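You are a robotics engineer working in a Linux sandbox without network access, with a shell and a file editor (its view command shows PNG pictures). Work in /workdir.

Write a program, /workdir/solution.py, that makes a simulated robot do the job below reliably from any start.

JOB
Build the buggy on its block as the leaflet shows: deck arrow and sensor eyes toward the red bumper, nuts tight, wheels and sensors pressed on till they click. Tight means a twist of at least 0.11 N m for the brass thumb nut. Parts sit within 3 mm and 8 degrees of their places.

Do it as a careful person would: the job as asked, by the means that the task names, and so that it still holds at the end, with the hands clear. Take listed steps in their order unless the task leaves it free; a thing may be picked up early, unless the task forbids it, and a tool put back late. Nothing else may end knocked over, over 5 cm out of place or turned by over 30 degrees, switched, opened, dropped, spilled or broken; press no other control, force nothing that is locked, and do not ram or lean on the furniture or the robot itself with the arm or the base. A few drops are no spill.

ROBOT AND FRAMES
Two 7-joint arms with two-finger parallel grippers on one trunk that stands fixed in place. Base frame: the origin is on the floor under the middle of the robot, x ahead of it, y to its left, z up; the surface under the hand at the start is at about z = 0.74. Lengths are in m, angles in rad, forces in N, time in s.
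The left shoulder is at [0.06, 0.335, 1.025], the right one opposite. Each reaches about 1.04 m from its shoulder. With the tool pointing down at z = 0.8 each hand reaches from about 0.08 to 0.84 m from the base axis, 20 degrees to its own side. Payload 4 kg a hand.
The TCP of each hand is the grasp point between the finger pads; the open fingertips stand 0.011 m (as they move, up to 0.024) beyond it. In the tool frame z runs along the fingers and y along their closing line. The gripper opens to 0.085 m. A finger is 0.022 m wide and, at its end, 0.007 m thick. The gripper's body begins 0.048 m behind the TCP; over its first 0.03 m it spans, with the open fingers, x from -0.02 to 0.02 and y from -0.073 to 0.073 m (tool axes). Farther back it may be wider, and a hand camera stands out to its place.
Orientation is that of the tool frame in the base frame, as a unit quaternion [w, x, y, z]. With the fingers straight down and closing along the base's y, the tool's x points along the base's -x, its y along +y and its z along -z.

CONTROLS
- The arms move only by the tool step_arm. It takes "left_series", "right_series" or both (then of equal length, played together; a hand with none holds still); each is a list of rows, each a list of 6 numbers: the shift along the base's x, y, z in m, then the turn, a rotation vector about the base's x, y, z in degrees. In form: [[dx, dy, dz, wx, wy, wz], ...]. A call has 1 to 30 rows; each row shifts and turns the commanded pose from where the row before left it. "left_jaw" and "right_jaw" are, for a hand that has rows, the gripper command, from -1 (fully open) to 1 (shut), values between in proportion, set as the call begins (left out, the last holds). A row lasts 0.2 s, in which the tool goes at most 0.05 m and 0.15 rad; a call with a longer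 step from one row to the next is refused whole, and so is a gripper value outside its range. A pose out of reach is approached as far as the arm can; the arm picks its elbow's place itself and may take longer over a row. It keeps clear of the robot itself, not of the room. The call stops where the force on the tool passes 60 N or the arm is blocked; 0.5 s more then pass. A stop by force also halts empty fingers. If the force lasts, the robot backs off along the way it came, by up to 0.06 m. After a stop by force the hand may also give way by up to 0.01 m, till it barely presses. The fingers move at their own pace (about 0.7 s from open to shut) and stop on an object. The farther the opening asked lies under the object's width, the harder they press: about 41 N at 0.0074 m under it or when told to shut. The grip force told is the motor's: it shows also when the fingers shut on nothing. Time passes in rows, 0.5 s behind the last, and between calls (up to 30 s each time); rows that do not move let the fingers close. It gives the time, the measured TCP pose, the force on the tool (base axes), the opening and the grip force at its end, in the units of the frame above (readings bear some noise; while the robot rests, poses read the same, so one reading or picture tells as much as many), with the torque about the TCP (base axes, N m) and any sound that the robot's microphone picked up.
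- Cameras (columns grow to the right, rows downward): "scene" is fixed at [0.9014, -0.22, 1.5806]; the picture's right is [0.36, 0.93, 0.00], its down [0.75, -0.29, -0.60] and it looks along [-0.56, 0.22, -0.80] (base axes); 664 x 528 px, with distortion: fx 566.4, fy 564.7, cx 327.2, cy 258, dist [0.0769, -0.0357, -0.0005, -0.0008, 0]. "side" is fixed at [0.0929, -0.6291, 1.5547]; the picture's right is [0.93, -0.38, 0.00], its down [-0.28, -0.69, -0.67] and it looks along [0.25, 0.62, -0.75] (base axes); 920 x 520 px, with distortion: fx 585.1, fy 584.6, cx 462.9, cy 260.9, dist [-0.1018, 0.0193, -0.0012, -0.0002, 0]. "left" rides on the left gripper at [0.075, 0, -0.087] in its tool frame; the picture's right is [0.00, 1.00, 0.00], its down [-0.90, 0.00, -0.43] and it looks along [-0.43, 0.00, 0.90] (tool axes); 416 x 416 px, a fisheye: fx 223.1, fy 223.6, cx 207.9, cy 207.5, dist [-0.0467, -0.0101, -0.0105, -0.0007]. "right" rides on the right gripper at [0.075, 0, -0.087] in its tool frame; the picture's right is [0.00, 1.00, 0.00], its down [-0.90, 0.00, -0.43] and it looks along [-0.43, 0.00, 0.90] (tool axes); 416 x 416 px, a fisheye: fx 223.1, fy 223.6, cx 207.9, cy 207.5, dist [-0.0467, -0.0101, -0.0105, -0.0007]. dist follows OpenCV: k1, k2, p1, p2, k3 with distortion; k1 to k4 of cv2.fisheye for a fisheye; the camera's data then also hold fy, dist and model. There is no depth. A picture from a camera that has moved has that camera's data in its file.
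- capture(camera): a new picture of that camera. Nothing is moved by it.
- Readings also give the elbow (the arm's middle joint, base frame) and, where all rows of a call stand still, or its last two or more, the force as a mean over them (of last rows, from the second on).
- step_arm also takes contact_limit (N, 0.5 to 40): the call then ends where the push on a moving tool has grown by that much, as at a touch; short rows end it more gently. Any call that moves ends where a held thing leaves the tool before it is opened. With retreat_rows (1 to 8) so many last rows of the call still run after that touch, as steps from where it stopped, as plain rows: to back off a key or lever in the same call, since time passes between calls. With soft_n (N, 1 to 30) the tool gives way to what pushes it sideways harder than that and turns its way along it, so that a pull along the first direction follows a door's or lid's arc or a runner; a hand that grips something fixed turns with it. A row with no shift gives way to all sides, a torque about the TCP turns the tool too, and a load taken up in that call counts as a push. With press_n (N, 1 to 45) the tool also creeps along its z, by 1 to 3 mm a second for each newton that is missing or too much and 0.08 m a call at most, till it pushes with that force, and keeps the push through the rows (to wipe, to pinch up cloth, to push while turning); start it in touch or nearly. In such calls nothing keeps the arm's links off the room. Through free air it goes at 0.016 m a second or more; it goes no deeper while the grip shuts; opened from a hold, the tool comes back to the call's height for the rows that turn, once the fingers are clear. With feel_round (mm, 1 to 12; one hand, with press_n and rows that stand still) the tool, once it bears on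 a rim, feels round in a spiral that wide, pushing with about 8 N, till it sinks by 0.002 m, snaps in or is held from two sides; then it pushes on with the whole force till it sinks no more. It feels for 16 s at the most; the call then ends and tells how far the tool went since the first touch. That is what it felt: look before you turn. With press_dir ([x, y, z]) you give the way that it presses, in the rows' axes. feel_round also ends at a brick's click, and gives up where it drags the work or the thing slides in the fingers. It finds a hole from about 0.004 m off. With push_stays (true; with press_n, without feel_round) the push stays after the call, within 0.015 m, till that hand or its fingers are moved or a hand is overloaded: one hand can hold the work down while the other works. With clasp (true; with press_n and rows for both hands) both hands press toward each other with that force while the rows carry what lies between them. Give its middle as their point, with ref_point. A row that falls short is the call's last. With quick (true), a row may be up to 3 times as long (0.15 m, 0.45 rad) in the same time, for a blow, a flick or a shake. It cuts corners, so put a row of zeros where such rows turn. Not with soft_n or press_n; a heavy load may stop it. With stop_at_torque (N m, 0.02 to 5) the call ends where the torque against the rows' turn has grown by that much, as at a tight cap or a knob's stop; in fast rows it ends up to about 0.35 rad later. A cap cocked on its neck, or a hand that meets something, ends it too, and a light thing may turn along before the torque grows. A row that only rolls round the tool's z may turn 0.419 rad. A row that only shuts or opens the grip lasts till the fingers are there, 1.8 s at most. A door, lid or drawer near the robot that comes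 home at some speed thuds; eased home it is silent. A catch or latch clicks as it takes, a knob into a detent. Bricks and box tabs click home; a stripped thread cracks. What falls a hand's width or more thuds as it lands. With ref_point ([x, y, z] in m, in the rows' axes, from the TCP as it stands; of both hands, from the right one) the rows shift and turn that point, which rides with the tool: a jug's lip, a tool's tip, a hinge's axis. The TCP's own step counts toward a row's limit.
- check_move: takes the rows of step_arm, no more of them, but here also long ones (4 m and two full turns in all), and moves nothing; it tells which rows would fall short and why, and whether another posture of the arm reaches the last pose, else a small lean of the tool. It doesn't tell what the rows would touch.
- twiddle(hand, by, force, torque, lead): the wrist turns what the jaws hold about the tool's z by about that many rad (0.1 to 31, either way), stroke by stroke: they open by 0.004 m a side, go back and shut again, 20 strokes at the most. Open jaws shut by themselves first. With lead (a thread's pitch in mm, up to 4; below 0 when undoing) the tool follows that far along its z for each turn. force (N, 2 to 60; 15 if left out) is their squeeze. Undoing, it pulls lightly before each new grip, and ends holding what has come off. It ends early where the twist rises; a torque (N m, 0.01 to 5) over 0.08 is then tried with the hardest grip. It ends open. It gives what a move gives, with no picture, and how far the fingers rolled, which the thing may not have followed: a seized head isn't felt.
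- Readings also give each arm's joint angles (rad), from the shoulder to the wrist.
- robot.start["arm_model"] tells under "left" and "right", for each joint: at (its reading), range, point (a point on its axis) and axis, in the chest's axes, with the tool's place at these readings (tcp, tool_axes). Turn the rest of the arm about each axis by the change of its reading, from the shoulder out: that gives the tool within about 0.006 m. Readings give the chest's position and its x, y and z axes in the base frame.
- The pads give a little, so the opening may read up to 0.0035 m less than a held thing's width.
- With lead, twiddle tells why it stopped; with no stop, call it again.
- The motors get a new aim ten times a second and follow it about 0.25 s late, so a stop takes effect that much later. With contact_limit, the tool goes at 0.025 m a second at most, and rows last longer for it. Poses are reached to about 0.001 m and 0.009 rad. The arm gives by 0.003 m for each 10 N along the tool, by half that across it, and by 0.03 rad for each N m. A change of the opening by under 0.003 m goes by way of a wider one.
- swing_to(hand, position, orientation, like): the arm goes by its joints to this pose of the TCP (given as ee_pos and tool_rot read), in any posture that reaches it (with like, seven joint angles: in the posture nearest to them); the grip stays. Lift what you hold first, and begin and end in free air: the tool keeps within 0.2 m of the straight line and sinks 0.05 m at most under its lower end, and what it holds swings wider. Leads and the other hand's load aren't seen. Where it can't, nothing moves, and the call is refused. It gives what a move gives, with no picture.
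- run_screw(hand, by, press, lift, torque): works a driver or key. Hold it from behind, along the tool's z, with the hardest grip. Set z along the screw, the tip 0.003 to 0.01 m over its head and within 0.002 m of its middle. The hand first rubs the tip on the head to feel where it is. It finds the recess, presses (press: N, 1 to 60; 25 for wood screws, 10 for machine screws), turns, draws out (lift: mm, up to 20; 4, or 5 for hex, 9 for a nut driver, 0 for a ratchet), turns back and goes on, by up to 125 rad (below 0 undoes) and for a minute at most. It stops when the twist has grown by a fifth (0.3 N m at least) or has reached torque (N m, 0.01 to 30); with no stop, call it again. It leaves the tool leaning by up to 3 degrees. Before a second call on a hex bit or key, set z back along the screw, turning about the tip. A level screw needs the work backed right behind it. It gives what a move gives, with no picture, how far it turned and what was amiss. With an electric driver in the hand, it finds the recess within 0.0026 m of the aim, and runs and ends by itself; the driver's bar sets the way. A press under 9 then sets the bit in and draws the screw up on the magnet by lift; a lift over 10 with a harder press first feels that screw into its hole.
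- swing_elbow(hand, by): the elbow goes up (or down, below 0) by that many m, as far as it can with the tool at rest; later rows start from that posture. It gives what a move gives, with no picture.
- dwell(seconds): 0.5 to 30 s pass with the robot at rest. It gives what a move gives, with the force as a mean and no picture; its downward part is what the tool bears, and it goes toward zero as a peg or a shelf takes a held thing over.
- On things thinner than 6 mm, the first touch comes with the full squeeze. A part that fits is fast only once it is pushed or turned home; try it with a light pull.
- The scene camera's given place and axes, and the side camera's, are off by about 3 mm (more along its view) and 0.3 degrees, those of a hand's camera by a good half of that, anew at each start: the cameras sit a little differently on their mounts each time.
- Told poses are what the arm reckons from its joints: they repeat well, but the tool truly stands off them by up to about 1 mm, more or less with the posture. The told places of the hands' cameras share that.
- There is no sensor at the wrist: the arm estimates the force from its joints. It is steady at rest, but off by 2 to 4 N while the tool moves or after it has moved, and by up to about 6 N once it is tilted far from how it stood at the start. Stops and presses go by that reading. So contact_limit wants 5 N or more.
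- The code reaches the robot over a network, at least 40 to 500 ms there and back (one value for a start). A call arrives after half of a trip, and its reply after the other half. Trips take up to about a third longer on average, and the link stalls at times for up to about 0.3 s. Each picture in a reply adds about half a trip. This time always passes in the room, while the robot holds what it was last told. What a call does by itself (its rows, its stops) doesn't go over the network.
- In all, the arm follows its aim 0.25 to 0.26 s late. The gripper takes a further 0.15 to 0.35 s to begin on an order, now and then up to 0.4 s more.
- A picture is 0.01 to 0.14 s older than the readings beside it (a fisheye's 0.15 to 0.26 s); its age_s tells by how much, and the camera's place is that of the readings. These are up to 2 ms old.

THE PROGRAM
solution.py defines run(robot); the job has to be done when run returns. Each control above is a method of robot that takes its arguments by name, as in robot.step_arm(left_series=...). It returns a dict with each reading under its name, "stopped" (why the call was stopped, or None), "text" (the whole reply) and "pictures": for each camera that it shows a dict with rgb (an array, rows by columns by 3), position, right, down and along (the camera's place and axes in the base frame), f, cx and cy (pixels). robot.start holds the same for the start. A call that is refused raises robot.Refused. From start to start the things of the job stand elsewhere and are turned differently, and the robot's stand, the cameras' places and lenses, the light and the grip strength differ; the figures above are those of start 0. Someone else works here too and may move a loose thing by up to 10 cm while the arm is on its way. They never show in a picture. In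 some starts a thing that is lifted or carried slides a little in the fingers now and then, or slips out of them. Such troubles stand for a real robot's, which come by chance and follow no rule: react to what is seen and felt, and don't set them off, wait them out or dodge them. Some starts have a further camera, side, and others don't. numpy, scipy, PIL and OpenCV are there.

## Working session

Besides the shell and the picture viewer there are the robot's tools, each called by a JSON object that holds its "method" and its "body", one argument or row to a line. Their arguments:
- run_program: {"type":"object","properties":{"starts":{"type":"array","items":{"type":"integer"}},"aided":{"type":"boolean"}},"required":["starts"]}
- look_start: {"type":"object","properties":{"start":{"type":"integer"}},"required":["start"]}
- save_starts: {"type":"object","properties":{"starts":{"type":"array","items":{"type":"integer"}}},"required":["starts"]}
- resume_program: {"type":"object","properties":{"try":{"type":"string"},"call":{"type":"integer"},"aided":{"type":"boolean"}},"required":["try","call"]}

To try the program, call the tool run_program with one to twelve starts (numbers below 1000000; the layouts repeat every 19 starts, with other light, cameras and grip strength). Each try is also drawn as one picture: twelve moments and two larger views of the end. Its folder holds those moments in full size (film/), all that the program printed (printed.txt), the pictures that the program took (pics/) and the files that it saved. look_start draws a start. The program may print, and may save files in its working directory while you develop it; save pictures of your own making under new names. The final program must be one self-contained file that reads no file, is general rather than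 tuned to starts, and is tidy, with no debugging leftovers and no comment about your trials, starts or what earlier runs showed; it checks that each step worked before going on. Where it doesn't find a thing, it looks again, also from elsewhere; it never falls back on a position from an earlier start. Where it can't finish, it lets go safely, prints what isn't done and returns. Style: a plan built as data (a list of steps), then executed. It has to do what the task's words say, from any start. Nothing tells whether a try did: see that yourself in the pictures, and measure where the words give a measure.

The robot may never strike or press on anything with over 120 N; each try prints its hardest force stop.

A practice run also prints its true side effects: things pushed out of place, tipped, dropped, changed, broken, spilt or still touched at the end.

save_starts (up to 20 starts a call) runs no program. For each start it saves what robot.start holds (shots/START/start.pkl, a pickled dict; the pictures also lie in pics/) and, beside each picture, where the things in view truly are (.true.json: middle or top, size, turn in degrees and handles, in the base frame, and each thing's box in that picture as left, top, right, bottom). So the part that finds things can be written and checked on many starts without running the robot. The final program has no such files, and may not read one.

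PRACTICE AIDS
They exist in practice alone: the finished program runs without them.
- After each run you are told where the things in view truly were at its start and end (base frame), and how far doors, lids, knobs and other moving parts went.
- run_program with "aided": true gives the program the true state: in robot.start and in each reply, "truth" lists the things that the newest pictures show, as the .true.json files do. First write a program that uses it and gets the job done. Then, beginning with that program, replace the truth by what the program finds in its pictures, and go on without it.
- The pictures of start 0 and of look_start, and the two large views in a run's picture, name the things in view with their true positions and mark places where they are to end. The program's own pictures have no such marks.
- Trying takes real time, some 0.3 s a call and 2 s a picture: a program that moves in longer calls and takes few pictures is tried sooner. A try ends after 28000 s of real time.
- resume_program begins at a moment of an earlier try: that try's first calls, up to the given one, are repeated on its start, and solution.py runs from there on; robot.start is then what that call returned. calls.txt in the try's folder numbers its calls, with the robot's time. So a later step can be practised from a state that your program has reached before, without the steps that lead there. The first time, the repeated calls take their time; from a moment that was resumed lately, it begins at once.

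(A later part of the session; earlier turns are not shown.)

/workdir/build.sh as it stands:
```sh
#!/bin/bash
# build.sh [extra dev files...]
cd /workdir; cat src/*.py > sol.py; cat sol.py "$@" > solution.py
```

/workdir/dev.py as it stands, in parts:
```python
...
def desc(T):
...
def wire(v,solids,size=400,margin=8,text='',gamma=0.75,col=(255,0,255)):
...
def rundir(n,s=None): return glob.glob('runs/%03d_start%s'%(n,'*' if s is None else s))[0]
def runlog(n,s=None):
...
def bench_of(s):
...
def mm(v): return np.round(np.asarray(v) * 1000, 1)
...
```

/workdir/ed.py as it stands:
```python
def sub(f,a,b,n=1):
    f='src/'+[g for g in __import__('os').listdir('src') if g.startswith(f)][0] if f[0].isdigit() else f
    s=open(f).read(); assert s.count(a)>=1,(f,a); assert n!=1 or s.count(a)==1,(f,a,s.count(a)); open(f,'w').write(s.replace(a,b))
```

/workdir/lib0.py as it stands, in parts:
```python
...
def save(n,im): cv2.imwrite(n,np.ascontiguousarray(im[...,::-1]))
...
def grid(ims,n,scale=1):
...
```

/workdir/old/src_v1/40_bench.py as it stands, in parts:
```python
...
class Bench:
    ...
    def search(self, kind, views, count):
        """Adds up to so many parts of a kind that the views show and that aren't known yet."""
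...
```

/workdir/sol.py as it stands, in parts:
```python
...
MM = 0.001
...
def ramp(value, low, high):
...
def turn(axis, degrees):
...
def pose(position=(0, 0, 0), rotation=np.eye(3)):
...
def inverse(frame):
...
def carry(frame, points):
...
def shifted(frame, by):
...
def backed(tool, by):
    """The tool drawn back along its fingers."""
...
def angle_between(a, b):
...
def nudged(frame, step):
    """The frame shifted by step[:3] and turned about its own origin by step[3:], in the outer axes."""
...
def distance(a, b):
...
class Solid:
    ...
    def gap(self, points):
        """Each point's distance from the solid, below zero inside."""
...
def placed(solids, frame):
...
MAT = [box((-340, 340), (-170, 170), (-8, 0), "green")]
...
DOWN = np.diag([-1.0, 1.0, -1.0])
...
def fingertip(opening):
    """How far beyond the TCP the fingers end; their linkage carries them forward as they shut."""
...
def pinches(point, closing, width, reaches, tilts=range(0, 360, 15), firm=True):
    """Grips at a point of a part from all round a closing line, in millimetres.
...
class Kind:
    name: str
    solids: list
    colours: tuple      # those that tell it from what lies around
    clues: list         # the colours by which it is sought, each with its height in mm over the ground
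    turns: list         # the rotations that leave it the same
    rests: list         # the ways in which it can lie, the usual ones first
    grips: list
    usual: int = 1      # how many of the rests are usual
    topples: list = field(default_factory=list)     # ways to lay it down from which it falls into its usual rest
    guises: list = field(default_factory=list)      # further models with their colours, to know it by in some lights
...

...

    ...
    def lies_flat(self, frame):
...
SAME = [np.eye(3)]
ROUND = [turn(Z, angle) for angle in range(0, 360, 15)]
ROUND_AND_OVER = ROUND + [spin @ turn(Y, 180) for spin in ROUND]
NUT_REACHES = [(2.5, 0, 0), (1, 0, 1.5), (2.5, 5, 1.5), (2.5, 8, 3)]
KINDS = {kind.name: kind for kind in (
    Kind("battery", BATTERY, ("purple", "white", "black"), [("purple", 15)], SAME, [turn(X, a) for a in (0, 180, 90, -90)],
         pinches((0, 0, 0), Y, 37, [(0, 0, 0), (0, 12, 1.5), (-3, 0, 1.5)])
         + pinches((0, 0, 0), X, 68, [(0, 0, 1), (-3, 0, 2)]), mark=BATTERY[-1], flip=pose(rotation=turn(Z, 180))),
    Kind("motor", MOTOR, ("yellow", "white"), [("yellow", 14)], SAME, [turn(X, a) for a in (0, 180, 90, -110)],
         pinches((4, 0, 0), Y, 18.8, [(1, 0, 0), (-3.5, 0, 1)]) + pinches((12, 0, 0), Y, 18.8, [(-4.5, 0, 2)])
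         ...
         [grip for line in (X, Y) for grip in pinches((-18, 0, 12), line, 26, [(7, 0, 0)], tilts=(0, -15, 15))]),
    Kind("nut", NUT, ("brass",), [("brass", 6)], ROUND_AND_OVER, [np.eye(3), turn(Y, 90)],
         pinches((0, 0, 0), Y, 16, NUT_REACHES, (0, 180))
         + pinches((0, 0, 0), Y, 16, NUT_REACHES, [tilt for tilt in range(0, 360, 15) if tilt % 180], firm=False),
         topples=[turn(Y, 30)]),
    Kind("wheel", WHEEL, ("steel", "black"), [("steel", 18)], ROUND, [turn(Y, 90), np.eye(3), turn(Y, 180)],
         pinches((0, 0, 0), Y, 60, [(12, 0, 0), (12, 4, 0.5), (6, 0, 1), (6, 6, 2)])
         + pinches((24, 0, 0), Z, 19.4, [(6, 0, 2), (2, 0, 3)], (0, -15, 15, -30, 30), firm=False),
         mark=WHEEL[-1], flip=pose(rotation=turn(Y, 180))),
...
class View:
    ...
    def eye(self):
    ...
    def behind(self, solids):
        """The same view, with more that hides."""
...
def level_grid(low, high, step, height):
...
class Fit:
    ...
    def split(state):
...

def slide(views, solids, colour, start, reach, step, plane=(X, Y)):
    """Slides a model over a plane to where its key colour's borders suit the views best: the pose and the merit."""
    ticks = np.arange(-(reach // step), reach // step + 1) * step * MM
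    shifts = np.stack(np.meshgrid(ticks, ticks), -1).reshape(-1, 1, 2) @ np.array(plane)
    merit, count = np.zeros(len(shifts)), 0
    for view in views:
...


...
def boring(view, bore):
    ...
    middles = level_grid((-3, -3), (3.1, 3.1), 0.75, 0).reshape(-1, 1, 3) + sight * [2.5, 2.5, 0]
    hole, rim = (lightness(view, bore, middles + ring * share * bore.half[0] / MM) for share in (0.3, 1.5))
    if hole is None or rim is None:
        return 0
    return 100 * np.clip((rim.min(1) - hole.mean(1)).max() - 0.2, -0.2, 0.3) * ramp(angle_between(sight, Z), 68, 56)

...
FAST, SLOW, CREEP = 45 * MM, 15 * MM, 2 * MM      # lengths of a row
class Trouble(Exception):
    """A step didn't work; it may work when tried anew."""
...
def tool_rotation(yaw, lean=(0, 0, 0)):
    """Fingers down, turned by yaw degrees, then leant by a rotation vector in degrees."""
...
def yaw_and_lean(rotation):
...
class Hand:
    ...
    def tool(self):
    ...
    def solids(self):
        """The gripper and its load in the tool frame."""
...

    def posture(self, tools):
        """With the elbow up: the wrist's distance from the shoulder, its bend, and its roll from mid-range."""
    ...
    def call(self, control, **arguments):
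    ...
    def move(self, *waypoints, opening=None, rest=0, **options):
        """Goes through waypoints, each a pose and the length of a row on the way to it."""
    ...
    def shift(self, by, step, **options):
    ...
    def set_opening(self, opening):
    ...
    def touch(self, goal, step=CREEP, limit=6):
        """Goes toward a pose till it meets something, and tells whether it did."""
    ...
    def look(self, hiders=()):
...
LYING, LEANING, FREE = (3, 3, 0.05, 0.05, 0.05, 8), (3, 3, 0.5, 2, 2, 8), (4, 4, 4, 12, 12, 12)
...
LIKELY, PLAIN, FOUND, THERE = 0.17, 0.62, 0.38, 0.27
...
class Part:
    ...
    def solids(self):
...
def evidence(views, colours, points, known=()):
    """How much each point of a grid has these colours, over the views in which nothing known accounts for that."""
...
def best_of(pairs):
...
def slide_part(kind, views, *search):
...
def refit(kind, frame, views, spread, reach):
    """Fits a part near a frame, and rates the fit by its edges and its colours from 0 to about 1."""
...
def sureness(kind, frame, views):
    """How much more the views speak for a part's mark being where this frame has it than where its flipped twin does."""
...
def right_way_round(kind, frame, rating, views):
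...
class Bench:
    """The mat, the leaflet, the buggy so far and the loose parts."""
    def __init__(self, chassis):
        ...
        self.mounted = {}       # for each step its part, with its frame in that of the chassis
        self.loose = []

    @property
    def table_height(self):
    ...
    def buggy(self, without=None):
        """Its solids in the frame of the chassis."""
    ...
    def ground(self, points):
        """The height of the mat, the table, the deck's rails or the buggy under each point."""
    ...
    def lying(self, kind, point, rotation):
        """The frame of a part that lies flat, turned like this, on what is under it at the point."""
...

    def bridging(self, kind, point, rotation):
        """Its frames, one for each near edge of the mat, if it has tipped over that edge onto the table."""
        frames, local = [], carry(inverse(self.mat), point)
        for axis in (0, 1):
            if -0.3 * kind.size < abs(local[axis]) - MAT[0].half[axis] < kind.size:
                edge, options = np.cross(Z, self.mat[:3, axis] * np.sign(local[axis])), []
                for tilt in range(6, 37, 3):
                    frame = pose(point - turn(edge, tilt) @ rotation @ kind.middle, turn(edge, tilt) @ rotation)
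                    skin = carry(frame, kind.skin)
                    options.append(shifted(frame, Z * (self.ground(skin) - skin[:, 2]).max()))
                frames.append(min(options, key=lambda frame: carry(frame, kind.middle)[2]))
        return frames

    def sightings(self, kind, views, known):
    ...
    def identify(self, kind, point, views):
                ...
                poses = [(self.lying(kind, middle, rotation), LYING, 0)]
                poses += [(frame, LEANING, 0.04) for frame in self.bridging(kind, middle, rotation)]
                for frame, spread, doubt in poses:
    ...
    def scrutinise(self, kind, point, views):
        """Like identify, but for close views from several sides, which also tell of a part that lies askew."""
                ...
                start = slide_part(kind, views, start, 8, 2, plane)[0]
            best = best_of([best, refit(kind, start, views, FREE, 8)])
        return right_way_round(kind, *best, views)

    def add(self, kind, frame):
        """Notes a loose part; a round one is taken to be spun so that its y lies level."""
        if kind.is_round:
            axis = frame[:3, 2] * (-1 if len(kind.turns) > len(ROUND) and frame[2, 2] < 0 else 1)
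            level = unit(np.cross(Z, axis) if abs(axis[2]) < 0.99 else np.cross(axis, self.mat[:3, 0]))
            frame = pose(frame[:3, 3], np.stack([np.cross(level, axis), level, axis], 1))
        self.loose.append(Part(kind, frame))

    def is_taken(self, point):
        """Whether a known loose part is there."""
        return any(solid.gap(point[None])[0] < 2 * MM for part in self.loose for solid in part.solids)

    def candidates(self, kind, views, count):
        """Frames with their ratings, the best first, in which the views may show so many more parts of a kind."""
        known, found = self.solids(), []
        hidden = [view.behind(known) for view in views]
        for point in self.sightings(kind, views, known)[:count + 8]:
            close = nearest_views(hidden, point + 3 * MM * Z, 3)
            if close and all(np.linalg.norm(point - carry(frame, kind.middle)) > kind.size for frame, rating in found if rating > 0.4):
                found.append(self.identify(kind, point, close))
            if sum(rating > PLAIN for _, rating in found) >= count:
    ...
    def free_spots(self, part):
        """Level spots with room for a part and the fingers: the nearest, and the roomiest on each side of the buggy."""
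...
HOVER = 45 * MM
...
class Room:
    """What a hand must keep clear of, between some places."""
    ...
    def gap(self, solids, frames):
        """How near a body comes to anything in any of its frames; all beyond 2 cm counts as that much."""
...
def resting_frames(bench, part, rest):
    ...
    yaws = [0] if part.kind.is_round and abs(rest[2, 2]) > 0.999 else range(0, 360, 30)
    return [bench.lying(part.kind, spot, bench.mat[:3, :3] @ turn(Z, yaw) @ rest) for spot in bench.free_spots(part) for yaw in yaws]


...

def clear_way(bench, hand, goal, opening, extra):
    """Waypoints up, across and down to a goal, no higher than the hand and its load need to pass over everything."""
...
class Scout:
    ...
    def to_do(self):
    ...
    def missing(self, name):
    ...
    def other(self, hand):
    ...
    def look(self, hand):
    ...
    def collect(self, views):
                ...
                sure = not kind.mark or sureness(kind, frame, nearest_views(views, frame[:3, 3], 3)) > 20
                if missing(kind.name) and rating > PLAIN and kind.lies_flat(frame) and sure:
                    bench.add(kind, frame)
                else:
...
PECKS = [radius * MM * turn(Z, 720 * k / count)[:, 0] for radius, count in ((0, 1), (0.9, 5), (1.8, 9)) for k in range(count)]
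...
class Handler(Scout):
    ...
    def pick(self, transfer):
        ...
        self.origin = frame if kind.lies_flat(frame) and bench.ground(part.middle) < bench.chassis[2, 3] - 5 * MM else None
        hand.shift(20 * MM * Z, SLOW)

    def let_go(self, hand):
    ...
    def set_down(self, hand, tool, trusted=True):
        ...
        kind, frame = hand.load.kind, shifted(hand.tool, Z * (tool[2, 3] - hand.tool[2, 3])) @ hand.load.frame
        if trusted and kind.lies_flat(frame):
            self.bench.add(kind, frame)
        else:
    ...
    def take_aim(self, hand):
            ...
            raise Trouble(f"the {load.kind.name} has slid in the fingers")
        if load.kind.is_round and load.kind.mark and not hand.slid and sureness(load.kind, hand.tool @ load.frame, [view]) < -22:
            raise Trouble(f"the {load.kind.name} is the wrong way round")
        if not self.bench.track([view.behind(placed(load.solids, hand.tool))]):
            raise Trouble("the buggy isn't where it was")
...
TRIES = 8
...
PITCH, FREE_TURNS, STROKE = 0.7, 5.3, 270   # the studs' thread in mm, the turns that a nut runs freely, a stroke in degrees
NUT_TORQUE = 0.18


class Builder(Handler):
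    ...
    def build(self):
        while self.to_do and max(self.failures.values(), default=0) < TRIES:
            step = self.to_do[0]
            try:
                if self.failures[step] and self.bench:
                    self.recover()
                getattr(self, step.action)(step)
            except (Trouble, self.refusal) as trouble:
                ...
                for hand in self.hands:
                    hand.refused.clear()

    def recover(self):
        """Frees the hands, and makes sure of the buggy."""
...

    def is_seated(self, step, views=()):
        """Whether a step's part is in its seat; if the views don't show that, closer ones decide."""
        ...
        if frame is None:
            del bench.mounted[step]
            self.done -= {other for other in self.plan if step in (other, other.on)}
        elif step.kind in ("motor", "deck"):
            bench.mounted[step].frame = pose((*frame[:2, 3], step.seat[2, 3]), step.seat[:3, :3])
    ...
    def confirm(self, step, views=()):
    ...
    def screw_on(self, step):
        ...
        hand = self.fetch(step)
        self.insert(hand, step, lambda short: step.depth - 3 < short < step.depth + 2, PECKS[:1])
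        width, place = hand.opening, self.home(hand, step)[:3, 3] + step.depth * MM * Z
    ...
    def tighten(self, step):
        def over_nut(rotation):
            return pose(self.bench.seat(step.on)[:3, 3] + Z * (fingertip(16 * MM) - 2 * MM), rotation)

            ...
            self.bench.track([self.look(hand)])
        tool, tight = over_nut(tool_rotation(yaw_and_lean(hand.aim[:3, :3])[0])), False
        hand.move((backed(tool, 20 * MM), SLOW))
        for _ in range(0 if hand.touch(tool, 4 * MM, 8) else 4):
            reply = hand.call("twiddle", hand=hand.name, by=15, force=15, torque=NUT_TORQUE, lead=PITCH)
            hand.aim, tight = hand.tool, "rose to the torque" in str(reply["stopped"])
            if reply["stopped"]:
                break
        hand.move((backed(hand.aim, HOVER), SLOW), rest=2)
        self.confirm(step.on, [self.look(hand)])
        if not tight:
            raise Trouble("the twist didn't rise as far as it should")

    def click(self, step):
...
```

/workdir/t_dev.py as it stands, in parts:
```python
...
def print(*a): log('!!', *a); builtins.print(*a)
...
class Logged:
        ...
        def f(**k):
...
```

View /workdir/v/a.png

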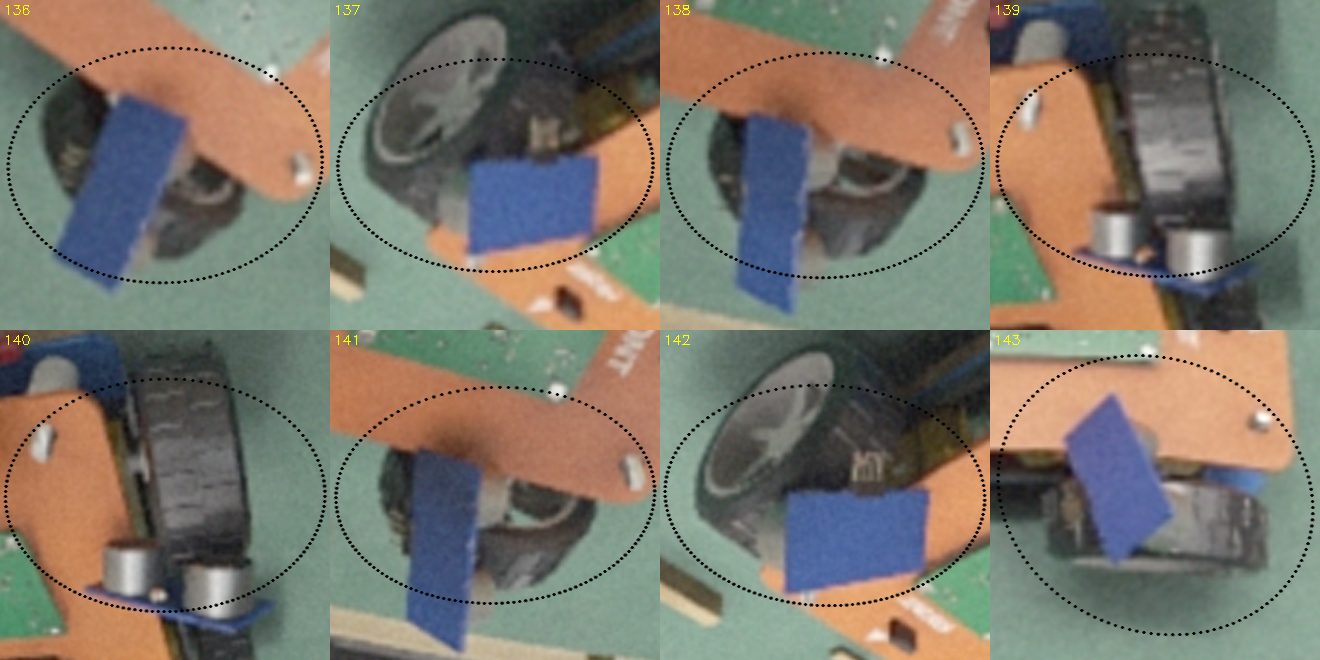

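```bash
cd /workdir && cp -r src old/src_run020 && python - <<'E'
from ed import sub
# bore
sub('20', "for share in (0.3, 1.5))", "for share in (0.5, 1.5))")
sub('20', "return 100 * np.clip((rim.min(1) - hole.mean(1)).max() - 0.2, -0.2, 0.3) * ramp(angle_between(sight, Z), 68, 56)",
          "return np.clip(150 * ((rim.min(1) - hole.max(1)).max() - 0.08), -20, 30) * ramp(angle_between(sight, Z), 68, 56)")
sub('60', '''        if load.kind.is_round and load.kind.mark and not hand.slid and sureness(load.kind, hand.tool @ load.frame, [view]) < -22:
            raise Trouble(f"the {load.kind.name} is the wrong way round")
''', '')
sub('10', "pinches((24, 0, 0), Z, 19.4,", "pinches((24, 0, 0), Z, 22,")
# nut
sub('10', '''[("brass", 6)], ROUND_AND_OVER, [np.eye(3), turn(Y, 90)],
         pinches((0, 0, 0), Y, 16, NUT_REACHES, (0, 180))
         + pinches((0, 0, 0), Y, 16, NUT_REACHES, [tilt for tilt in range(0, 360, 15) if tilt % 180], firm=False),
         topples=[turn(Y, 30)]),''', '''[("brass", 6)], ROUND, [np.eye(3), turn(Y, 90), turn(Y, 180)],
         pinches((0, 0, 0), Y, 16, NUT_REACHES, [0]) + pinches((0, 0, 0), Y, 16, NUT_REACHES, range(15, 360, 15), firm=False),
         topples=[turn(Y, 30), turn(Y, 108)], flip=pose(rotation=turn(Y, 180))),''')
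sub('10', "# ways to lay it down from which it falls into its usual rest", "# ways to lay it down from which it falls into a rest")
sub('40', '''        """Notes a loose part; a round one is taken to be spun so that its y lies level."""
        if kind.is_round:
            axis = frame[:3, 2] * (-1 if len(kind.turns) > len(ROUND) and frame[2, 2] < 0 else 1)
''', '''        """Notes a loose part. A round one is taken to be spun so that its y lies level.

        If its ends look alike, it is taken to point as it did when it was laid down there, or else upward.
        """
        if kind.is_round:
            hint = self.last_laid[:3, 2] if distance(self.last_laid, frame) < 0.04 else Z
            axis = frame[:3, 2] * (1 if kind.mark or frame[:3, 2] @ hint >= 0 else -1)
''')
sub('40', '''        self.loose = []
''', '''        self.loose = []
        self.last_laid = pose()
''')
sub('60', '''        if trusted and kind.lies_flat(frame):
''', '''        self.bench.last_laid = frame
        if trusted and kind.lies_flat(frame):
''')
sub('50', '''    return [bench.lying(part.kind, spot, bench.mat[:3, :3] @ turn(Z, yaw) @ rest) for spot in bench.free_spots(part) for yaw in yaws]
''', '''    lift = 0 if part.kind.lies_flat(pose(rotation=rest)) else 2 * MM
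    return [shifted(bench.lying(part.kind, spot, bench.mat[:3, :3] @ turn(Z, yaw) @ rest), lift * Z)
            for spot in bench.free_spots(part) for yaw in yaws]
''')
sub('60', "lambda short: step.depth - 3 < short < step.depth + 2, PECKS[:1])", "lambda short: short < step.depth + 2, PECKS[:1])")
sub('60', '''        tool, tight = over_nut(tool_rotation(yaw_and_lean(hand.aim[:3, :3])[0])), False
        hand.move((backed(tool, 20 * MM), SLOW))
        for _ in range(0 if hand.touch(tool, 4 * MM, 8) else 4):
            reply = hand.call("twiddle", hand=hand.name, by=15, force=15, torque=NUT_TORQUE, lead=PITCH)
            hand.aim, tight = hand.tool, "rose to the torque" in str(reply["stopped"])
            if reply["stopped"]:
                break
        hand.move((backed(hand.aim, HOVER), SLOW), rest=2)
        self.confirm(step.on, [self.look(hand)])
        if not tight:
            raise Trouble("the twist didn't rise as far as it should")
''', '''        tool = over_nut(tool_rotation(yaw_and_lean(hand.aim[:3, :3])[0]))
        hand.move((backed(tool, 20 * MM), SLOW))
        stop = hand.touch(tool, 4 * MM, 8) and "the fingers met something"
        for _ in range(4):
            if not stop:
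                stop = hand.call("twiddle", hand=hand.name, by=15, force=15, torque=NUT_TORQUE, lead=PITCH)["stopped"]
                hand.aim = hand.tool
        if not stop:
            self.take_off(hand, step.on)
            raise Trouble("the nut doesn't catch its thread this way up")
        hand.move((backed(hand.aim, HOVER), SLOW), rest=2)
        self.confirm(step.on, [self.look(hand)])
        if "rose to the torque" not in stop:
            raise Trouble(f"the nut isn't tight: {stop}")

    def take_off(self, hand, step):
        """Lifts a nut that spins without end off its stud; it counts as upside down from then on."""
        kind, seat = KINDS[step.kind], self.bench.seat(step)
        hand.shift((seat[2, 3] + fingertip(16 * MM) - 2 * MM - hand.aim[2, 3]) * Z, CREEP)
        hand.set_opening(0)
        self.undo(step)
        self.origin = None
        hand.hold(Part(kind, pose((0, 0, hand.tool[2, 3] - seat[2, 3]), DOWN) @ kind.flip), 16 * MM)
        if hand.touch(shifted(hand.aim, 12 * MM * Z)):
            self.let_go(hand)
''')
sub('60', '''            del bench.mounted[step]
            self.done -= {other for other in self.plan if step in (other, other.on)}
''', '''            self.undo(step)
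''')
sub('60', '''    def is_seated(self, step, views=()):''', '''    def undo(self, step):
        """Notes that a step's part isn't on the buggy."""
        del self.bench.mounted[step]
        self.done -= {other for other in self.plan if step in (other, other.on)}

    def is_seated(self, step, views=()):''')
sub('60', '''        while self.to_do and max(self.failures.values(), default=0) < TRIES:
            step = self.to_do[0]
            try:
                if self.failures[step] and self.bench:
                    self.recover()
''', '''        failed = False
        while self.to_do and max(self.failures.values(), default=0) < TRIES:
            step = self.to_do[0]
            try:
                if failed and self.bench:
                    self.recover()
''')
sub('60', '''                    hand.refused.clear()
''', '''                    hand.refused.clear()
            failed = step not in self.done
''')
E
grep -n "load_width" src/*.py
```

```text
src/30_hand.py:49:        self.load_width = 0.0
src/30_hand.py:135:        if self.load and self.opening < self.load_width - 4 * MM:
src/60_builder.py:185:        hand.load, hand.load_width, hand.slid = Part(kind, nudged(meant, off * [1, 0, 1, 0, 1, 0])), hand.opening, False
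```

```bash
cd /workdir && python - <<'E'
from ed import sub
sub('10', "topples=[turn(Y, 30), turn(Y, 108)], flip=pose(rotation=turn(Y, 180))),", "topples=[turn(Y, 30), turn(Y, 108)]),")
sub('30', '''    def posture(self, tools):''', '''    def hold(self, load):
        self.load, self.load_width, self.slid = load, self.opening, False

    def posture(self, tools):''')
sub('60', "        hand.load, hand.load_width, hand.slid = Part(kind, nudged(meant, off * [1, 0, 1, 0, 1, 0])), hand.opening, False\n", "        hand.hold(Part(kind, nudged(meant, off * [1, 0, 1, 0, 1, 0])))\n")
sub('60', '''        kind, seat = KINDS[step.kind], self.bench.seat(step)
        hand.shift((seat[2, 3] + fingertip(16 * MM) - 2 * MM - hand.aim[2, 3]) * Z, CREEP)
        hand.set_opening(0)
        self.undo(step)
        self.origin = None
        hand.hold(Part(kind, pose((0, 0, hand.tool[2, 3] - seat[2, 3]), DOWN) @ kind.flip), 16 * MM)
''', '''        hand.shift((self.bench.seat(step)[2, 3] + NUT_IN_HAND - hand.aim[2, 3]) * Z, CREEP)
        hand.set_opening(0)
        hand.hold(Part(KINDS[step.kind], pose(NUT_IN_HAND * Z)))
        self.undo(step)
        self.origin = None
''')
sub('60', "Z * (fingertip(16 * MM) - 2 * MM), rotation)", "NUT_IN_HAND * Z, rotation)")
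sub('60', "NUT_TORQUE = 0.18\n", "NUT_TORQUE = 0.18\nNUT_IN_HAND = fingertip(16 * MM) - 2 * MM\n")
# way out
sub('60', "        hand.shift(20 * MM * Z, SLOW)\n", "        hand.move(*[(shifted(hand.aim, by), SLOW) for by in way_out(bench, hand)])\n")
sub('50', '''def clear_way(''', '''def way_out(bench, hand):
    """The shifts that lift a load: straight up, unless it first has to slide out from under something."""
    room, body = Room(bench, bench.solids(), hand.aim), hand.solids()
    for aside in [0 * X] + [length * MM * spin[:, 0] for length in (5, 10) for spin in ROUND[::2]]:
        if room.gap(body, [shifted(hand.aim, aside + up * MM * Z) for up in (4, 8, 12, 16, 20)]) > (MM if aside.any() else -MM):
            return [aside + 2 * MM * Z] * int(aside.any()) + [aside + 20 * MM * Z]
    return [20 * MM * Z]


def clear_way(''')
# rim
sub('40', '''    def bridging(self, kind, point, rotation):
        """Its frames, one for each near edge of the mat, if it has tipped over that edge onto the table."""
        frames, local = [], carry(inverse(self.mat), point)
        for axis in (0, 1):
            if -0.3 * kind.size < abs(local[axis]) - MAT[0].half[axis] < kind.size:
                edge, options = np.cross(Z, self.mat[:3, axis] * np.sign(local[axis])), []
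                for tilt in range(6, 37, 3):
                    frame = pose(point - turn(edge, tilt) @ rotation @ kind.middle, turn(edge, tilt) @ rotation)
                    skin = carry(frame, kind.skin)
                    options.append(shifted(frame, Z * (self.ground(skin) - skin[:, 2]).max()))
                frames.append(min(options, key=lambda frame: carry(frame, kind.middle)[2]))
        return frames
''', '''    def brinks(self, kind, point):
        """The directions of the mat's edges over which a part at the point may have tipped onto the table."""
        local = carry(inverse(self.mat), point)
        return [np.cross(Z, self.mat[:3, axis] * np.sign(local[axis])) for axis in (0, 1)
                if -0.3 * kind.size < abs(local[axis]) - MAT[0].half[axis] < kind.size + 3 * MM]

    def bridging(self, kind, point, rotation, edge):
        """The frame of a part that has tipped over an edge as far as it goes."""
        options = []
        for tilt in range(6, 37, 3):
            frame = pose(point - turn(edge, tilt) @ rotation @ kind.middle, turn(edge, tilt) @ rotation)
            skin = carry(frame, kind.skin)
            options.append(shifted(frame, Z * (self.ground(skin) - skin[:, 2]).max()))
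        return min(options, key=lambda frame: carry(frame, kind.middle)[2])
''')
sub('40', "[(frame, LEANING, 0.04) for frame in self.bridging(kind, middle, rotation)]", "[(self.bridging(kind, middle, rotation, edge), LEANING, 0.04) for edge in self.brinks(kind, middle)]")
sub('60', '''                if missing(kind.name) and rating > PLAIN and kind.lies_flat(frame) and sure:
''', '''                flat = kind.lies_flat(frame) and not bench.brinks(kind, carry(frame, kind.middle))
                if missing(kind.name) and rating > PLAIN and flat and sure:
''')
# free search
sub('20', '''    """Slides a model over a plane to where its key colour's borders suit the views best: the pose and the merit."""
    ticks = np.arange(-(reach // step), reach // step + 1) * step * MM
    shifts = np.stack(np.meshgrid(ticks, ticks), -1).reshape(-1, 1, 2) @ np.array(plane)
''', '''    """Slides a model along axes to where its key colour's borders suit the views best: the pose and the merit."""
    ticks = np.arange(-(reach // step), reach // step + 1) * step * MM
    shifts = np.stack(np.meshgrid(*[ticks] * len(axes)), -1).reshape(-1, 1, len(axes)) @ np.array(axes)
''')
sub('20', "reach, step, plane=(X, Y)):", "reach, step, axes=(X, Y)):")
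sub('40', '''            best = best_of([best, refit(kind, start, views, FREE, 8)])
        return right_way_round(kind, *best, views)
''', '''            best = best_of([best, refit(kind, start, views, FREE, 8)])
        if best[1] < PLAIN:
            frame, rating = self.tumbled(kind, point, views)
            best = best_of([best, (frame, rating - 0.08)])
        return right_way_round(kind, *best, views)

    def tumbled(self, kind, point, views):
        """The frame and the rating of a part that lies any way up, on anything, where the views agree on its colour."""
        reach, step, spots = kind.size + 15 * MM, max(1.5, kind.size / MM / 8), []
        for height in np.arange(self.table_height + 5 * MM, self.chassis[2, 3] + 0.07, step * MM):
            points = level_grid(point - reach, point + reach, step * MM, height)
            found = evidence(views, (kind.clues[0][0],), points, self.solids())
            found = cv2.GaussianBlur(found, (0, 0), 0.3 * kind.size / MM / step, borderType=cv2.BORDER_CONSTANT)
            spots.append((points.reshape(-1, 3)[found.argmax()], found.max()))
        middle = best_of(spots)[0]
        tips = [turn(Z, yaw) @ turn(Y, tilt) for tilt in range(15, 180, 30)
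                for yaw in np.arange(0, 359, 360 / round(12 * np.sin(np.radians(tilt))))]
        rotations = [tip @ spin for tip in tips for spin in (SAME if kind.is_round else ROUND[::2])]
        slid = [slide_part(kind, views, pose(middle - rotation @ kind.middle, rotation), 3 * step, step, (X, Y, Z))
                for rotation in rotations]
        fits = [refit(kind, start, views, FREE, 8) for start, _ in sorted(slid, key=lambda pair: -pair[1])[:10]]
        return refit(kind, best_of(fits)[0], views, FREE, 4)
''')
E
./build.sh; cat > m19.py <<'E'
from dev import *
import sys,time
ims=[]
for a in sys.argv[1:]:
    n,s,i,name,x,y=a.split(':'); n,s,i=int(n),int(s),int(i)
    vs,S=runlog(n,s); b=bench_of(vs[i].state); k=KINDS[name]; p=np.array([float(x)/1000,float(y)/1000,.77])
    b.loose=[q for q in b.loose if np.linalg.norm(q.middle[:2]-p[:2])>.008]
    p[2]=b.ground(p[None])[0]+min(.4*k.size,.025)
    V=[v.behind(b.solids()) for v in vs[i:i+3]]
    t=time.time(); f,r=b.tumbled(k,p,V); t1=time.time()-t
    old=Bench.tumbled; Bench.tumbled=lambda *a:(None,0); g,q=b.scrutinise(k,p,V); Bench.tumbled=old
    print(a,'tumbled',desc(f),'%.2f %.0fs'%(r,t1),'| plain',desc(g),'%.2f'%q)
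    ims+=[wire(v,placed(k.solids,f),240,12,a[:9]+' %.2f'%r) for v in V]
save('v/%s.png'%os.environ.get('O','a'),grid(ims,6))
E
grep -E "look .*collect|close wheel" runs/020_start51/detail.txt | cut -c1-90 | tail -24 | head -12; python m19.py 20:41:140:sonar:481:-128 20:41:137:sonar:481:-128
```

```text
    ? close wheel (555.9 -240.9 769.0) yaw -121.6 tilt 142.9 0.37
  #528 look 111 looks<look_at<collect [559.1  83.7 825. ] y-80 l[-19.  -3.]
  #531 look 112 looks<look_at<collect [562.7  66.5 827.5] y160 l[ 0. -0.]
  #534 look 113 looks<look_at<collect [550.1  55.9 824.2] y40 l[ 13. -15.]
    ? close wheel (559.7 66.6 777.6) yaw -177.4 tilt 90.0 0.59
  #538 look 114 looks<look_at<collect [ 535.1 -246.9  806.7] y-40 l[-13. -15.]
  #541 look 115 looks<look_at<collect [ 573.2 -248.3  835.4] y-160 l[-7. 19.]
  #544 look 116 looks<look_at<collect [ 544.9 -275.7  806.9] y80 l[20. -3.]
    ? close wheel (554.4 -241.8 757.9) yaw -88.7 tilt 0.6 0.74
  #587 look 123 looks<look_at<collect [560.8  82.2 824.8] y-80 l[-20.  -3.]
  #590 look 124 looks<look_at<collect [563.1  65.9 827.9] y160 l[0. 0.]
  #593 look 125 looks<look_at<collect [549.9  55.2 824.5] y40 l[ 13. -15.]
20:41:140:sonar:481:-128 tumbled (468.4 -107.7 811.4) yaw -99.18 tilt 48.30 0.71 25s | plain (483.9 -131.2 812.1) yaw 38.71 tilt 90.40 0.33
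20:41:137:sonar:481:-128 tumbled (468.5 -107.4 811.6) yaw -100.11 tilt 49.48 0.68 23s | plain (471.8 -121.5 803.1) yaw -132.50 tilt 90.00 0.32
```

View /workdir/v/a.png

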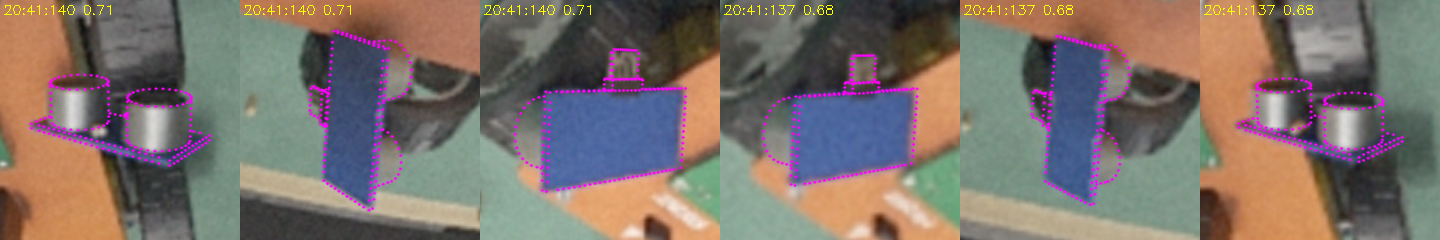

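```bash
cd /workdir && cat > m20.py <<'E'
from dev import *
import sys,time,re
ims=[]
for a in sys.argv[2:]:
    n,s=map(int,a.split(':')); vs,S=runlog(n,s); txt=open(rundir(n,s)+'/detail.txt').read().split('\n'); I=[]; seen=[]
    for l in txt:
        m=re.search(r'look (\d+) looks<look_at<collect',l)
        if m: I.append(int(m.group(1)))
        m=re.search(r'\? close (\w+) \(([^)]*)\) yaw (\S+) tilt (\S+) (\S+)',l)
        if m:
            V,I=[vs[i] for i in I],[]
            pos=np.array(list(map(float,m.group(2).split())))/1000
            if float(m.group(5))<0.62 and V and not any(k==m.group(1) and np.linalg.norm(q-pos)<.004 for k,q in seen):
                seen.append((m.group(1),pos))
                b=bench_of(V[0].state); k=KINDS[m.group(1)]; V=[v.behind(b.solids()) for v in V]
                t=time.time(); f,r=b.tumbled(k,pos,V)
                if r-.08>max(float(m.group(5)),FOUND):
                    ims+=[wire(v,placed(k.solids,f),200,12,'%s %.2f'%(a,r)) for v in (V*3)[:3]]; flag='***'
                else: flag=''
                print(a,m.group(1),mm(pos),'tilt',m.group(4),m.group(5),'->',mm(f[:3,3]),'%.0f %.2f %.0fs'%(angle_between(f[:3,2],Z),r,time.time()-t),flag,flush=True)
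if ims: save('v/%s.png'%sys.argv[1],grid(ims,6))
E
rm -f v/a.png v/b.png; (timeout 560 python m20.py a 18:34 18:35 18:36 18:37 18:25 18:30 18:28 18:29 > m1a.txt 2>&1 &  timeout 560 python m20.py b 20:39 20:40 20:43 20:45 20:50 20:51 20:52 20:41 > m1b.txt 2>&1; wait); cat m1a.txt m1b.txt | cut -c1-120
```

```text
18:34 scanner [542.5 234.3 749.5] tilt 0.0 0.07 -> [486.2 185.  738.9] 58 0.01 2s 
18:34 wheel [560.2  67.  778.3] tilt 90.0 0.55 -> [559.   66.6 777.6] 92 0.53 3s 
18:34 scanner [420.7 256.2 751. ] tilt 31.3 0.56 -> [405.  231.1 785.8] 101 0.19 3s 
18:34 scanner [386.3 241.5 750.7] tilt 32.0 0.60 -> [373.7 235.1 772.9] 147 0.43 2s 
18:35 wheel [559.2 111.6 778.2] tilt 90.0 0.55 -> [547.5 100.9 808.3] 51 0.14 3s 
18:35 scanner [532.  188.1 749.3] tilt 0.0 0.55 -> [532.  190.  775.7] 174 0.34 2s 
18:35 wheel [561.   17.1 778.1] tilt 90.0 0.47 -> [559.9  17.1 777.4] 92 0.49 3s 
18:35 sonar [ 328.1 -235.7  771.3] tilt 93.1 0.61 -> [ 328.2 -235.7  771.3] 93 0.61 20s 
18:35 nut [ 335.5 -244.4  753.3] tilt 0.0 0.52 -> [ 334.9 -242.7  748.7] 55 0.34 2s 
18:36 spacer [365.  348.  751.8] tilt 0.0 0.52 -> [365.1 348.  751.5] 1 0.48 4s 
18:37 wheel [559.2 211.8 778.3] tilt 90.0 0.54 -> [548.9 201.1 807.3] 54 0.13 3s 
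18:37 wheel [559.2 116.7 778.3] tilt 90.0 0.58 -> [559.  116.7 778.3] 91 0.53 3s 
18:37 scanner [258.1   4.1 749.4] tilt 0.0 0.48 -> [256.9   3.4 776.2] 177 0.27 2s 
18:25 scanner [260.9 196.6 749.4] tilt 0.0 0.49 -> [259.8 196.9 776.3] 177 0.25 3s 
18:25 battery [414.6 153.4 758.1] tilt 179.3 0.54 -> [414.6 153.4 758. ] 179 0.41 32s 
18:30 nut [475.3 -69.5 806. ] tilt 0.6 0.50 -> [488.3 -75.4 795.5] 121 0.47 3s 
18:28 spacer [ 498.7 -168.2  781.9] tilt 42.3 0.14 -> [ 503.4 -163.9  837.1] 150 0.14 4s 
18:28 wheel [264.7 -58.1 770.1] tilt 90.0 0.11 -> [288.4 -14.2 811. ] 138 0.08 2s 
18:28 spacer [ 391.3 -451.4  759.7] tilt 0.0 0.11 -> [ 417.  -459.6  796.3] 140 0.08 3s 
18:28 scanner [356.1  32.4 757.3] tilt 0.0 0.59 -> [357.2  31.6 784.5] 177 0.38 2s 
18:28 wheel [619.5 -70.5 778.1] tilt 90.0 0.61 -> [619.6 -69.7 777.1] 88 0.56 3s 
18:28 scanner [428.8 -77.4 775.1] tilt 178.5 0.54 -> [392.5 -97.8 743.1] 165 0.14 2s 
18:29 wheel [609.3  67.4 777.6] tilt 93.0 0.58 -> [609.4  67.3 777.6] 93 0.58 3s 
18:29 spacer [ 689.4 -105.2  751.9] tilt 0.0 0.19 -> [672.8 -91.4 776.2] 11 0.12 4s 
18:29 spacer [ 713.2 -193.6  751.9] tilt 0.0 0.57 -> [ 713.2 -193.8  751.6] 1 0.54 4s 
20:39 wheel [ 608.2 -203.3  777.2] tilt 92.6 0.58 -> [ 609.4 -203.2  777. ] 90 0.57 3s 
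20:39 wheel [593.  -81.2 770. ] tilt 40.5 0.53 -> [643.  -99.4 853.3] 102 0.17 3s 
20:43 wheel [608.8 212.  777.2] tilt 93.2 0.53 -> [608.9 212.  777.2] 93 0.53 2s 
20:43 scanner [596.8 285.  748.4] tilt 0.5 0.53 -> [597.4 284.1 775.2] 177 0.33 2s 
20:43 wheel [609.  117.1 777.1] tilt 93.1 0.53 -> [609.  117.  777.1] 93 0.53 3s 
20:43 spacer [ 312.8 -172.8  747. ] tilt 97.0 0.60 -> [ 312.8 -172.9  747.2] 96 0.62 4s 
20:43 scanner [609.8 320.9 749.3] tilt 30.3 0.49 -> [606.5 350.5 784.1] 85 0.11 3s 
20:45 scanner [267.2  72.8 749.4] tilt 0.0 0.52 -> [266.4  72.1 776.2] 177 0.29 2s 
20:45 battery [262.5 210.2 754.8] tilt 13.4 0.60 -> [262.5 210.2 754.8] 13 0.54 16s 
20:45 wheel [580.9 221.8 778.3] tilt 90.0 0.60 -> [580.7 221.9 778.2] 90 0.53 3s 
20:50 wheel [ 560.4 -398.3  778.4] tilt 90.0 0.61 -> [ 560.3 -398.3  778.8] 90 0.57 2s 
20:50 wheel [561.1  67.3 778.3] tilt 90.0 0.51 -> [559.9  67.1 778.2] 92 0.47 2s 
20:50 wheel [559.9 160.5 777.4] tilt 92.0 0.51 -> [559.9 160.4 777.4] 92 0.50 2s 
20:50 scanner [621.9  60.1 749.4] tilt 0.0 0.60 -> [623.1  59.5 775.9] 176 0.38 3s 
20:51 wheel [558.6 161.6 777.6] tilt 90.0 0.58 -> [541.3 152.  811.6] 136 0.15 3s 
20:51 wheel [558.8  66.9 776.5] tilt 93.2 0.58 -> [558.8  66.9 776.5] 93 0.58 3s 
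20:51 wheel [ 558.8 -244.4  777.7] tilt 90.0 0.37 -> [ 556.1 -241.1  769.7] 27 0.65 3s ***
20:51 wheel [ 555.9 -240.9  769. ] tilt 142.9 0.37 -> [ 556.4 -240.9  769.4] 152 0.64 3s ***
20:52 wheel [610.5  67.7 778. ] tilt 90.0 0.60 -> [609.5  67.7 777.7] 93 0.57 3s 
20:52 scanner [342.6  15.4 757.3] tilt 0.0 0.55 -> [343.7  15.7 784.4] 178 0.35 3s 
20:41 wheel [609.5 211.3 778.2] tilt 90.0 0.60 -> [599.6 188.3 795.6] 137 0.18 3s 
20:41 wheel [610.4 116.9 778.2] tilt 90.0 0.61 -> [610.3 116.8 777.9] 90 0.55 3s 
20:41 wheel [661.9 190.5 763.7] tilt 152.1 0.59 -> [662.  190.4 763.6] 152 0.59 3s 
20:41 wheel [490.  190.  778.1] tilt 90.0 0.60 -> [489.9 190.6 777.6] 91 0.55 3s 
20:41 wheel [455.   80.6 778.2] tilt 90.0 0.61 -> [454.8  80.6 778.6] 89 0.55 3s 
20:41 sonar [ 479.8 -136.6  782.2] tilt 90.0 0.27 -> [ 468.4 -107.7  811.4] 48 0.71 25s ***
20:41 sonar [ 468.  -119.3  775.9] tilt 99.7 0.35 -> [ 468.5 -107.7  811.6] 49 0.66 25s ***
20:41 sonar [ 467.4 -126.7  770.1] tilt 42.2 0.40 -> [ 468.7 -108.   812.6] 49 0.67 24s ***
20:41 scanner [561.3 220.3 759. ] tilt 31.6 0.53 -> [555.2 251.8 802.7] 116 0.10 3s 
```

```bash
cd /workdir && python - <<'E'
from ed import sub
sub('40', "found = evidence(views, (kind.clues[0][0],), points, self.solids())", "found = evidence(views, tuple(colour for colour, _ in kind.clues), points, self.solids())")
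sub('40', "(frame, rating - 0.08)])\n        return right_way_round", "(frame, rating - 0.15)])\n        return right_way_round")
sub('60', '''        if transfer is None:
            raise Trouble(f"no hand can bring''', '''        if transfer is None:
            bench.loose = [part for part in bench.loose if part.kind is not kind]
            raise Trouble(f"no hand can bring''')
E
./build.sh; cat > m21.py <<'E'
from dev import *
import time
vs,S=runlog(20,52); b=bench_of(S['s1']); k=KINDS['nut']; p=np.array([.3166,-.0926,.7453])
b.loose=[q for q in b.loose if np.linalg.norm(q.middle-p)>.008]
print(b.brinks(k,p))
for I in ((35,36,59),(35,36,94),(36,94,47)):
    f,r=b.scrutinise(k,p,[vs[i].behind(b.solids()) for i in I]); print(I,desc(f),r)
for n,s in [(20,x) for x in (39,40,41,43,45,50,51,52)]+[(18,x) for x in (34,35,36,37,25,28,29,30)]:
    vs,S=runlog(n,s); b=bench_of(S['s1']); print(s,[(q.kind.name[:3],round(angle_between(q.frame[:3,2],Z))) for q in b.loose if b.brinks(q.kind,q.middle)],end=' ')
E
python m21.py & python m19.py 20:43:31:scanner:597:285 | head -3; grep -E "look .*collect|close scanner" runs/020_start41/detail.txt | tail -4 | cut -c1-100; wait
```

```text
[array([ 0.0007, -1.    ,  0.    ])]
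(35, 36, 59) (317.3 -92.9 748.0) yaw -96.60 tilt 30.28 0.7253473414439858
(35, 36, 94) (317.5 -92.5 748.2) yaw -95.73 tilt 33.52 0.7528427594293764
(36, 94, 47) (317.4 -92.7 747.3) yaw -90.56 tilt 27.91 0.8100659978488196
39 [('spa', 0), ('son', 90)] 40 [('sca', 0), ('spa', 0), ('spa', 0), ('bat', 7), ('son', 86), ('nut', 26), ('spa', 3)] 41 [('son', 90), ('nut', 0), ('spa', 0)] 43 [('spa', 0), ('sca', 0), ('spa', 83)] 45 [('spa', 0), ('sca', 0), ('bat', 13)] 50 [('bat', 23), ('spa', 3), ('sca', 0), ('nut', 90)] 51 [('bat', 9)] 52 [('son', 90), ('nut', 0), ('nut', 0), ('spa', 89)] 34 [('bat', 10)] 35 [('spa', 0), ('bat', 8), ('sca', 0)] 36 [('sca', 0)] 37 [('bat', 7), ('sca', 0)] 25 [('nut', 0), ('spa', 0), ('spa', 0), ('sca', 0)] 28 [('nut', 0), ('son', 91), ('bat', 0)] 29 [('bat', 10)] 30 [('nut', 88)] 20:43:31:scanner:597:285 tumbled (596.1 286.7 774.7) yaw 61.59 tilt 174.11 0.33 3s | plain (597.1 285.6 749.2) yaw -90.20 tilt 0.01 0.54
  #897 look 190 looks<look_at<collect [570.9  44.1 842.1] y40 l[ 13. -15.]
  #900 look 191 looks<look_at<collect [592.7  61.7 847.3] y160 l[0. 0.]
  #903 look 192 looks<look_at<collect [589.3  78.4 813.8] y-80 l[-20.  -3.]
    ? close scanner (591.7 60.6 775.5) yaw 93.1 tilt 179.7 0.64
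```

```bash
cd /workdir && python - <<'E'
from ed import sub
sub('40', '''        fits = [refit(kind, start, views, FREE, 8) for start, _ in sorted(slid, key=lambda pair: -pair[1])[:10]]
        return refit(kind, best_of(fits)[0], views, FREE, 4)
''', '''        starts = [start for start, _ in sorted(slid, key=lambda pair: -pair[1])[:10]]
        starts += [start @ kind.flip for start in starts if kind.mark]
        return refit(kind, best_of(refit(kind, start, views, FREE, 8) for start in starts)[0], views, FREE, 4)
''')
E
./build.sh; cat k3.py; python m19.py 20:43:31:scanner:597:285  20:41:190:scanner:591:60
```

```text
"""k3.py RUN START...: dry run of the whole plan from the surveyed state"""
from dev import *
import time,sys
class FB(Builder):
    def pick(s,tr): s.tr=tr; s.bench.loose.remove(tr.part)
    def find(s,n): pass
    def verified(s,plan): return plan()
    def set_down(s,hand,tool):
        tr=s.tr; k=tr.part.kind; f=tool@inverse(tr.grip.tool); f=f if k.lies_flat(f) else s.bench.lying(k,f[:3,3],k.rests[0]); s.bench.add(k,f)
        s.out.append('[%s %s%.0f %s->%s]'%(k.name[:3],hand.name[0],tr.cost,(tr.pick[:2,3]*1000).round().astype(int).tolist(),(tool[:2,3]*1000).round().astype(int).tolist()))
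def dry(run,n):
    S=pickle.load(open(rundir(run,n)+'/log.pkl','rb'))['states']; tag=[t for t in S if t!='s0' and t[0]=='s' and t!='s0+'][0]
    B=FB(FakeRobot(n%19),PLAN); B.bench=b=bench_of(S[tag]); B.out=[]
    for st in PLAN:
        if st.kind:
            t=time.time()
            try: tr=B.make_ready(st); r='%s%.0f'%(tr.hand.name[0],tr.cost); b.loose.remove(tr.part)
            except Trouble as e: r='FAIL'
            t=time.time()-t; b.mounted[st]=Part(KINDS[st.kind],st.seat); B.out.append(st.kind[:2]+':'+r+('(%.0fs)'%t if t>8 else ''))
    print(n,' '.join(B.out),flush=True)
if __name__=='__main__':
    for n in sys.argv[2:]: dry(int(sys.argv[1]),int(n))
20:43:31:scanner:597:285 tumbled (597.3 285.5 748.3) yaw 66.71 tilt 0.73 0.52 3s | plain (597.1 285.6 749.2) yaw -90.20 tilt 0.01 0.54
20:41:190:scanner:591:60 tumbled (591.7 60.5 775.5) yaw -49.82 tilt 179.48 0.64 3s | plain (591.7 60.5 775.5) yaw 97.61 tilt 179.17 0.64
```

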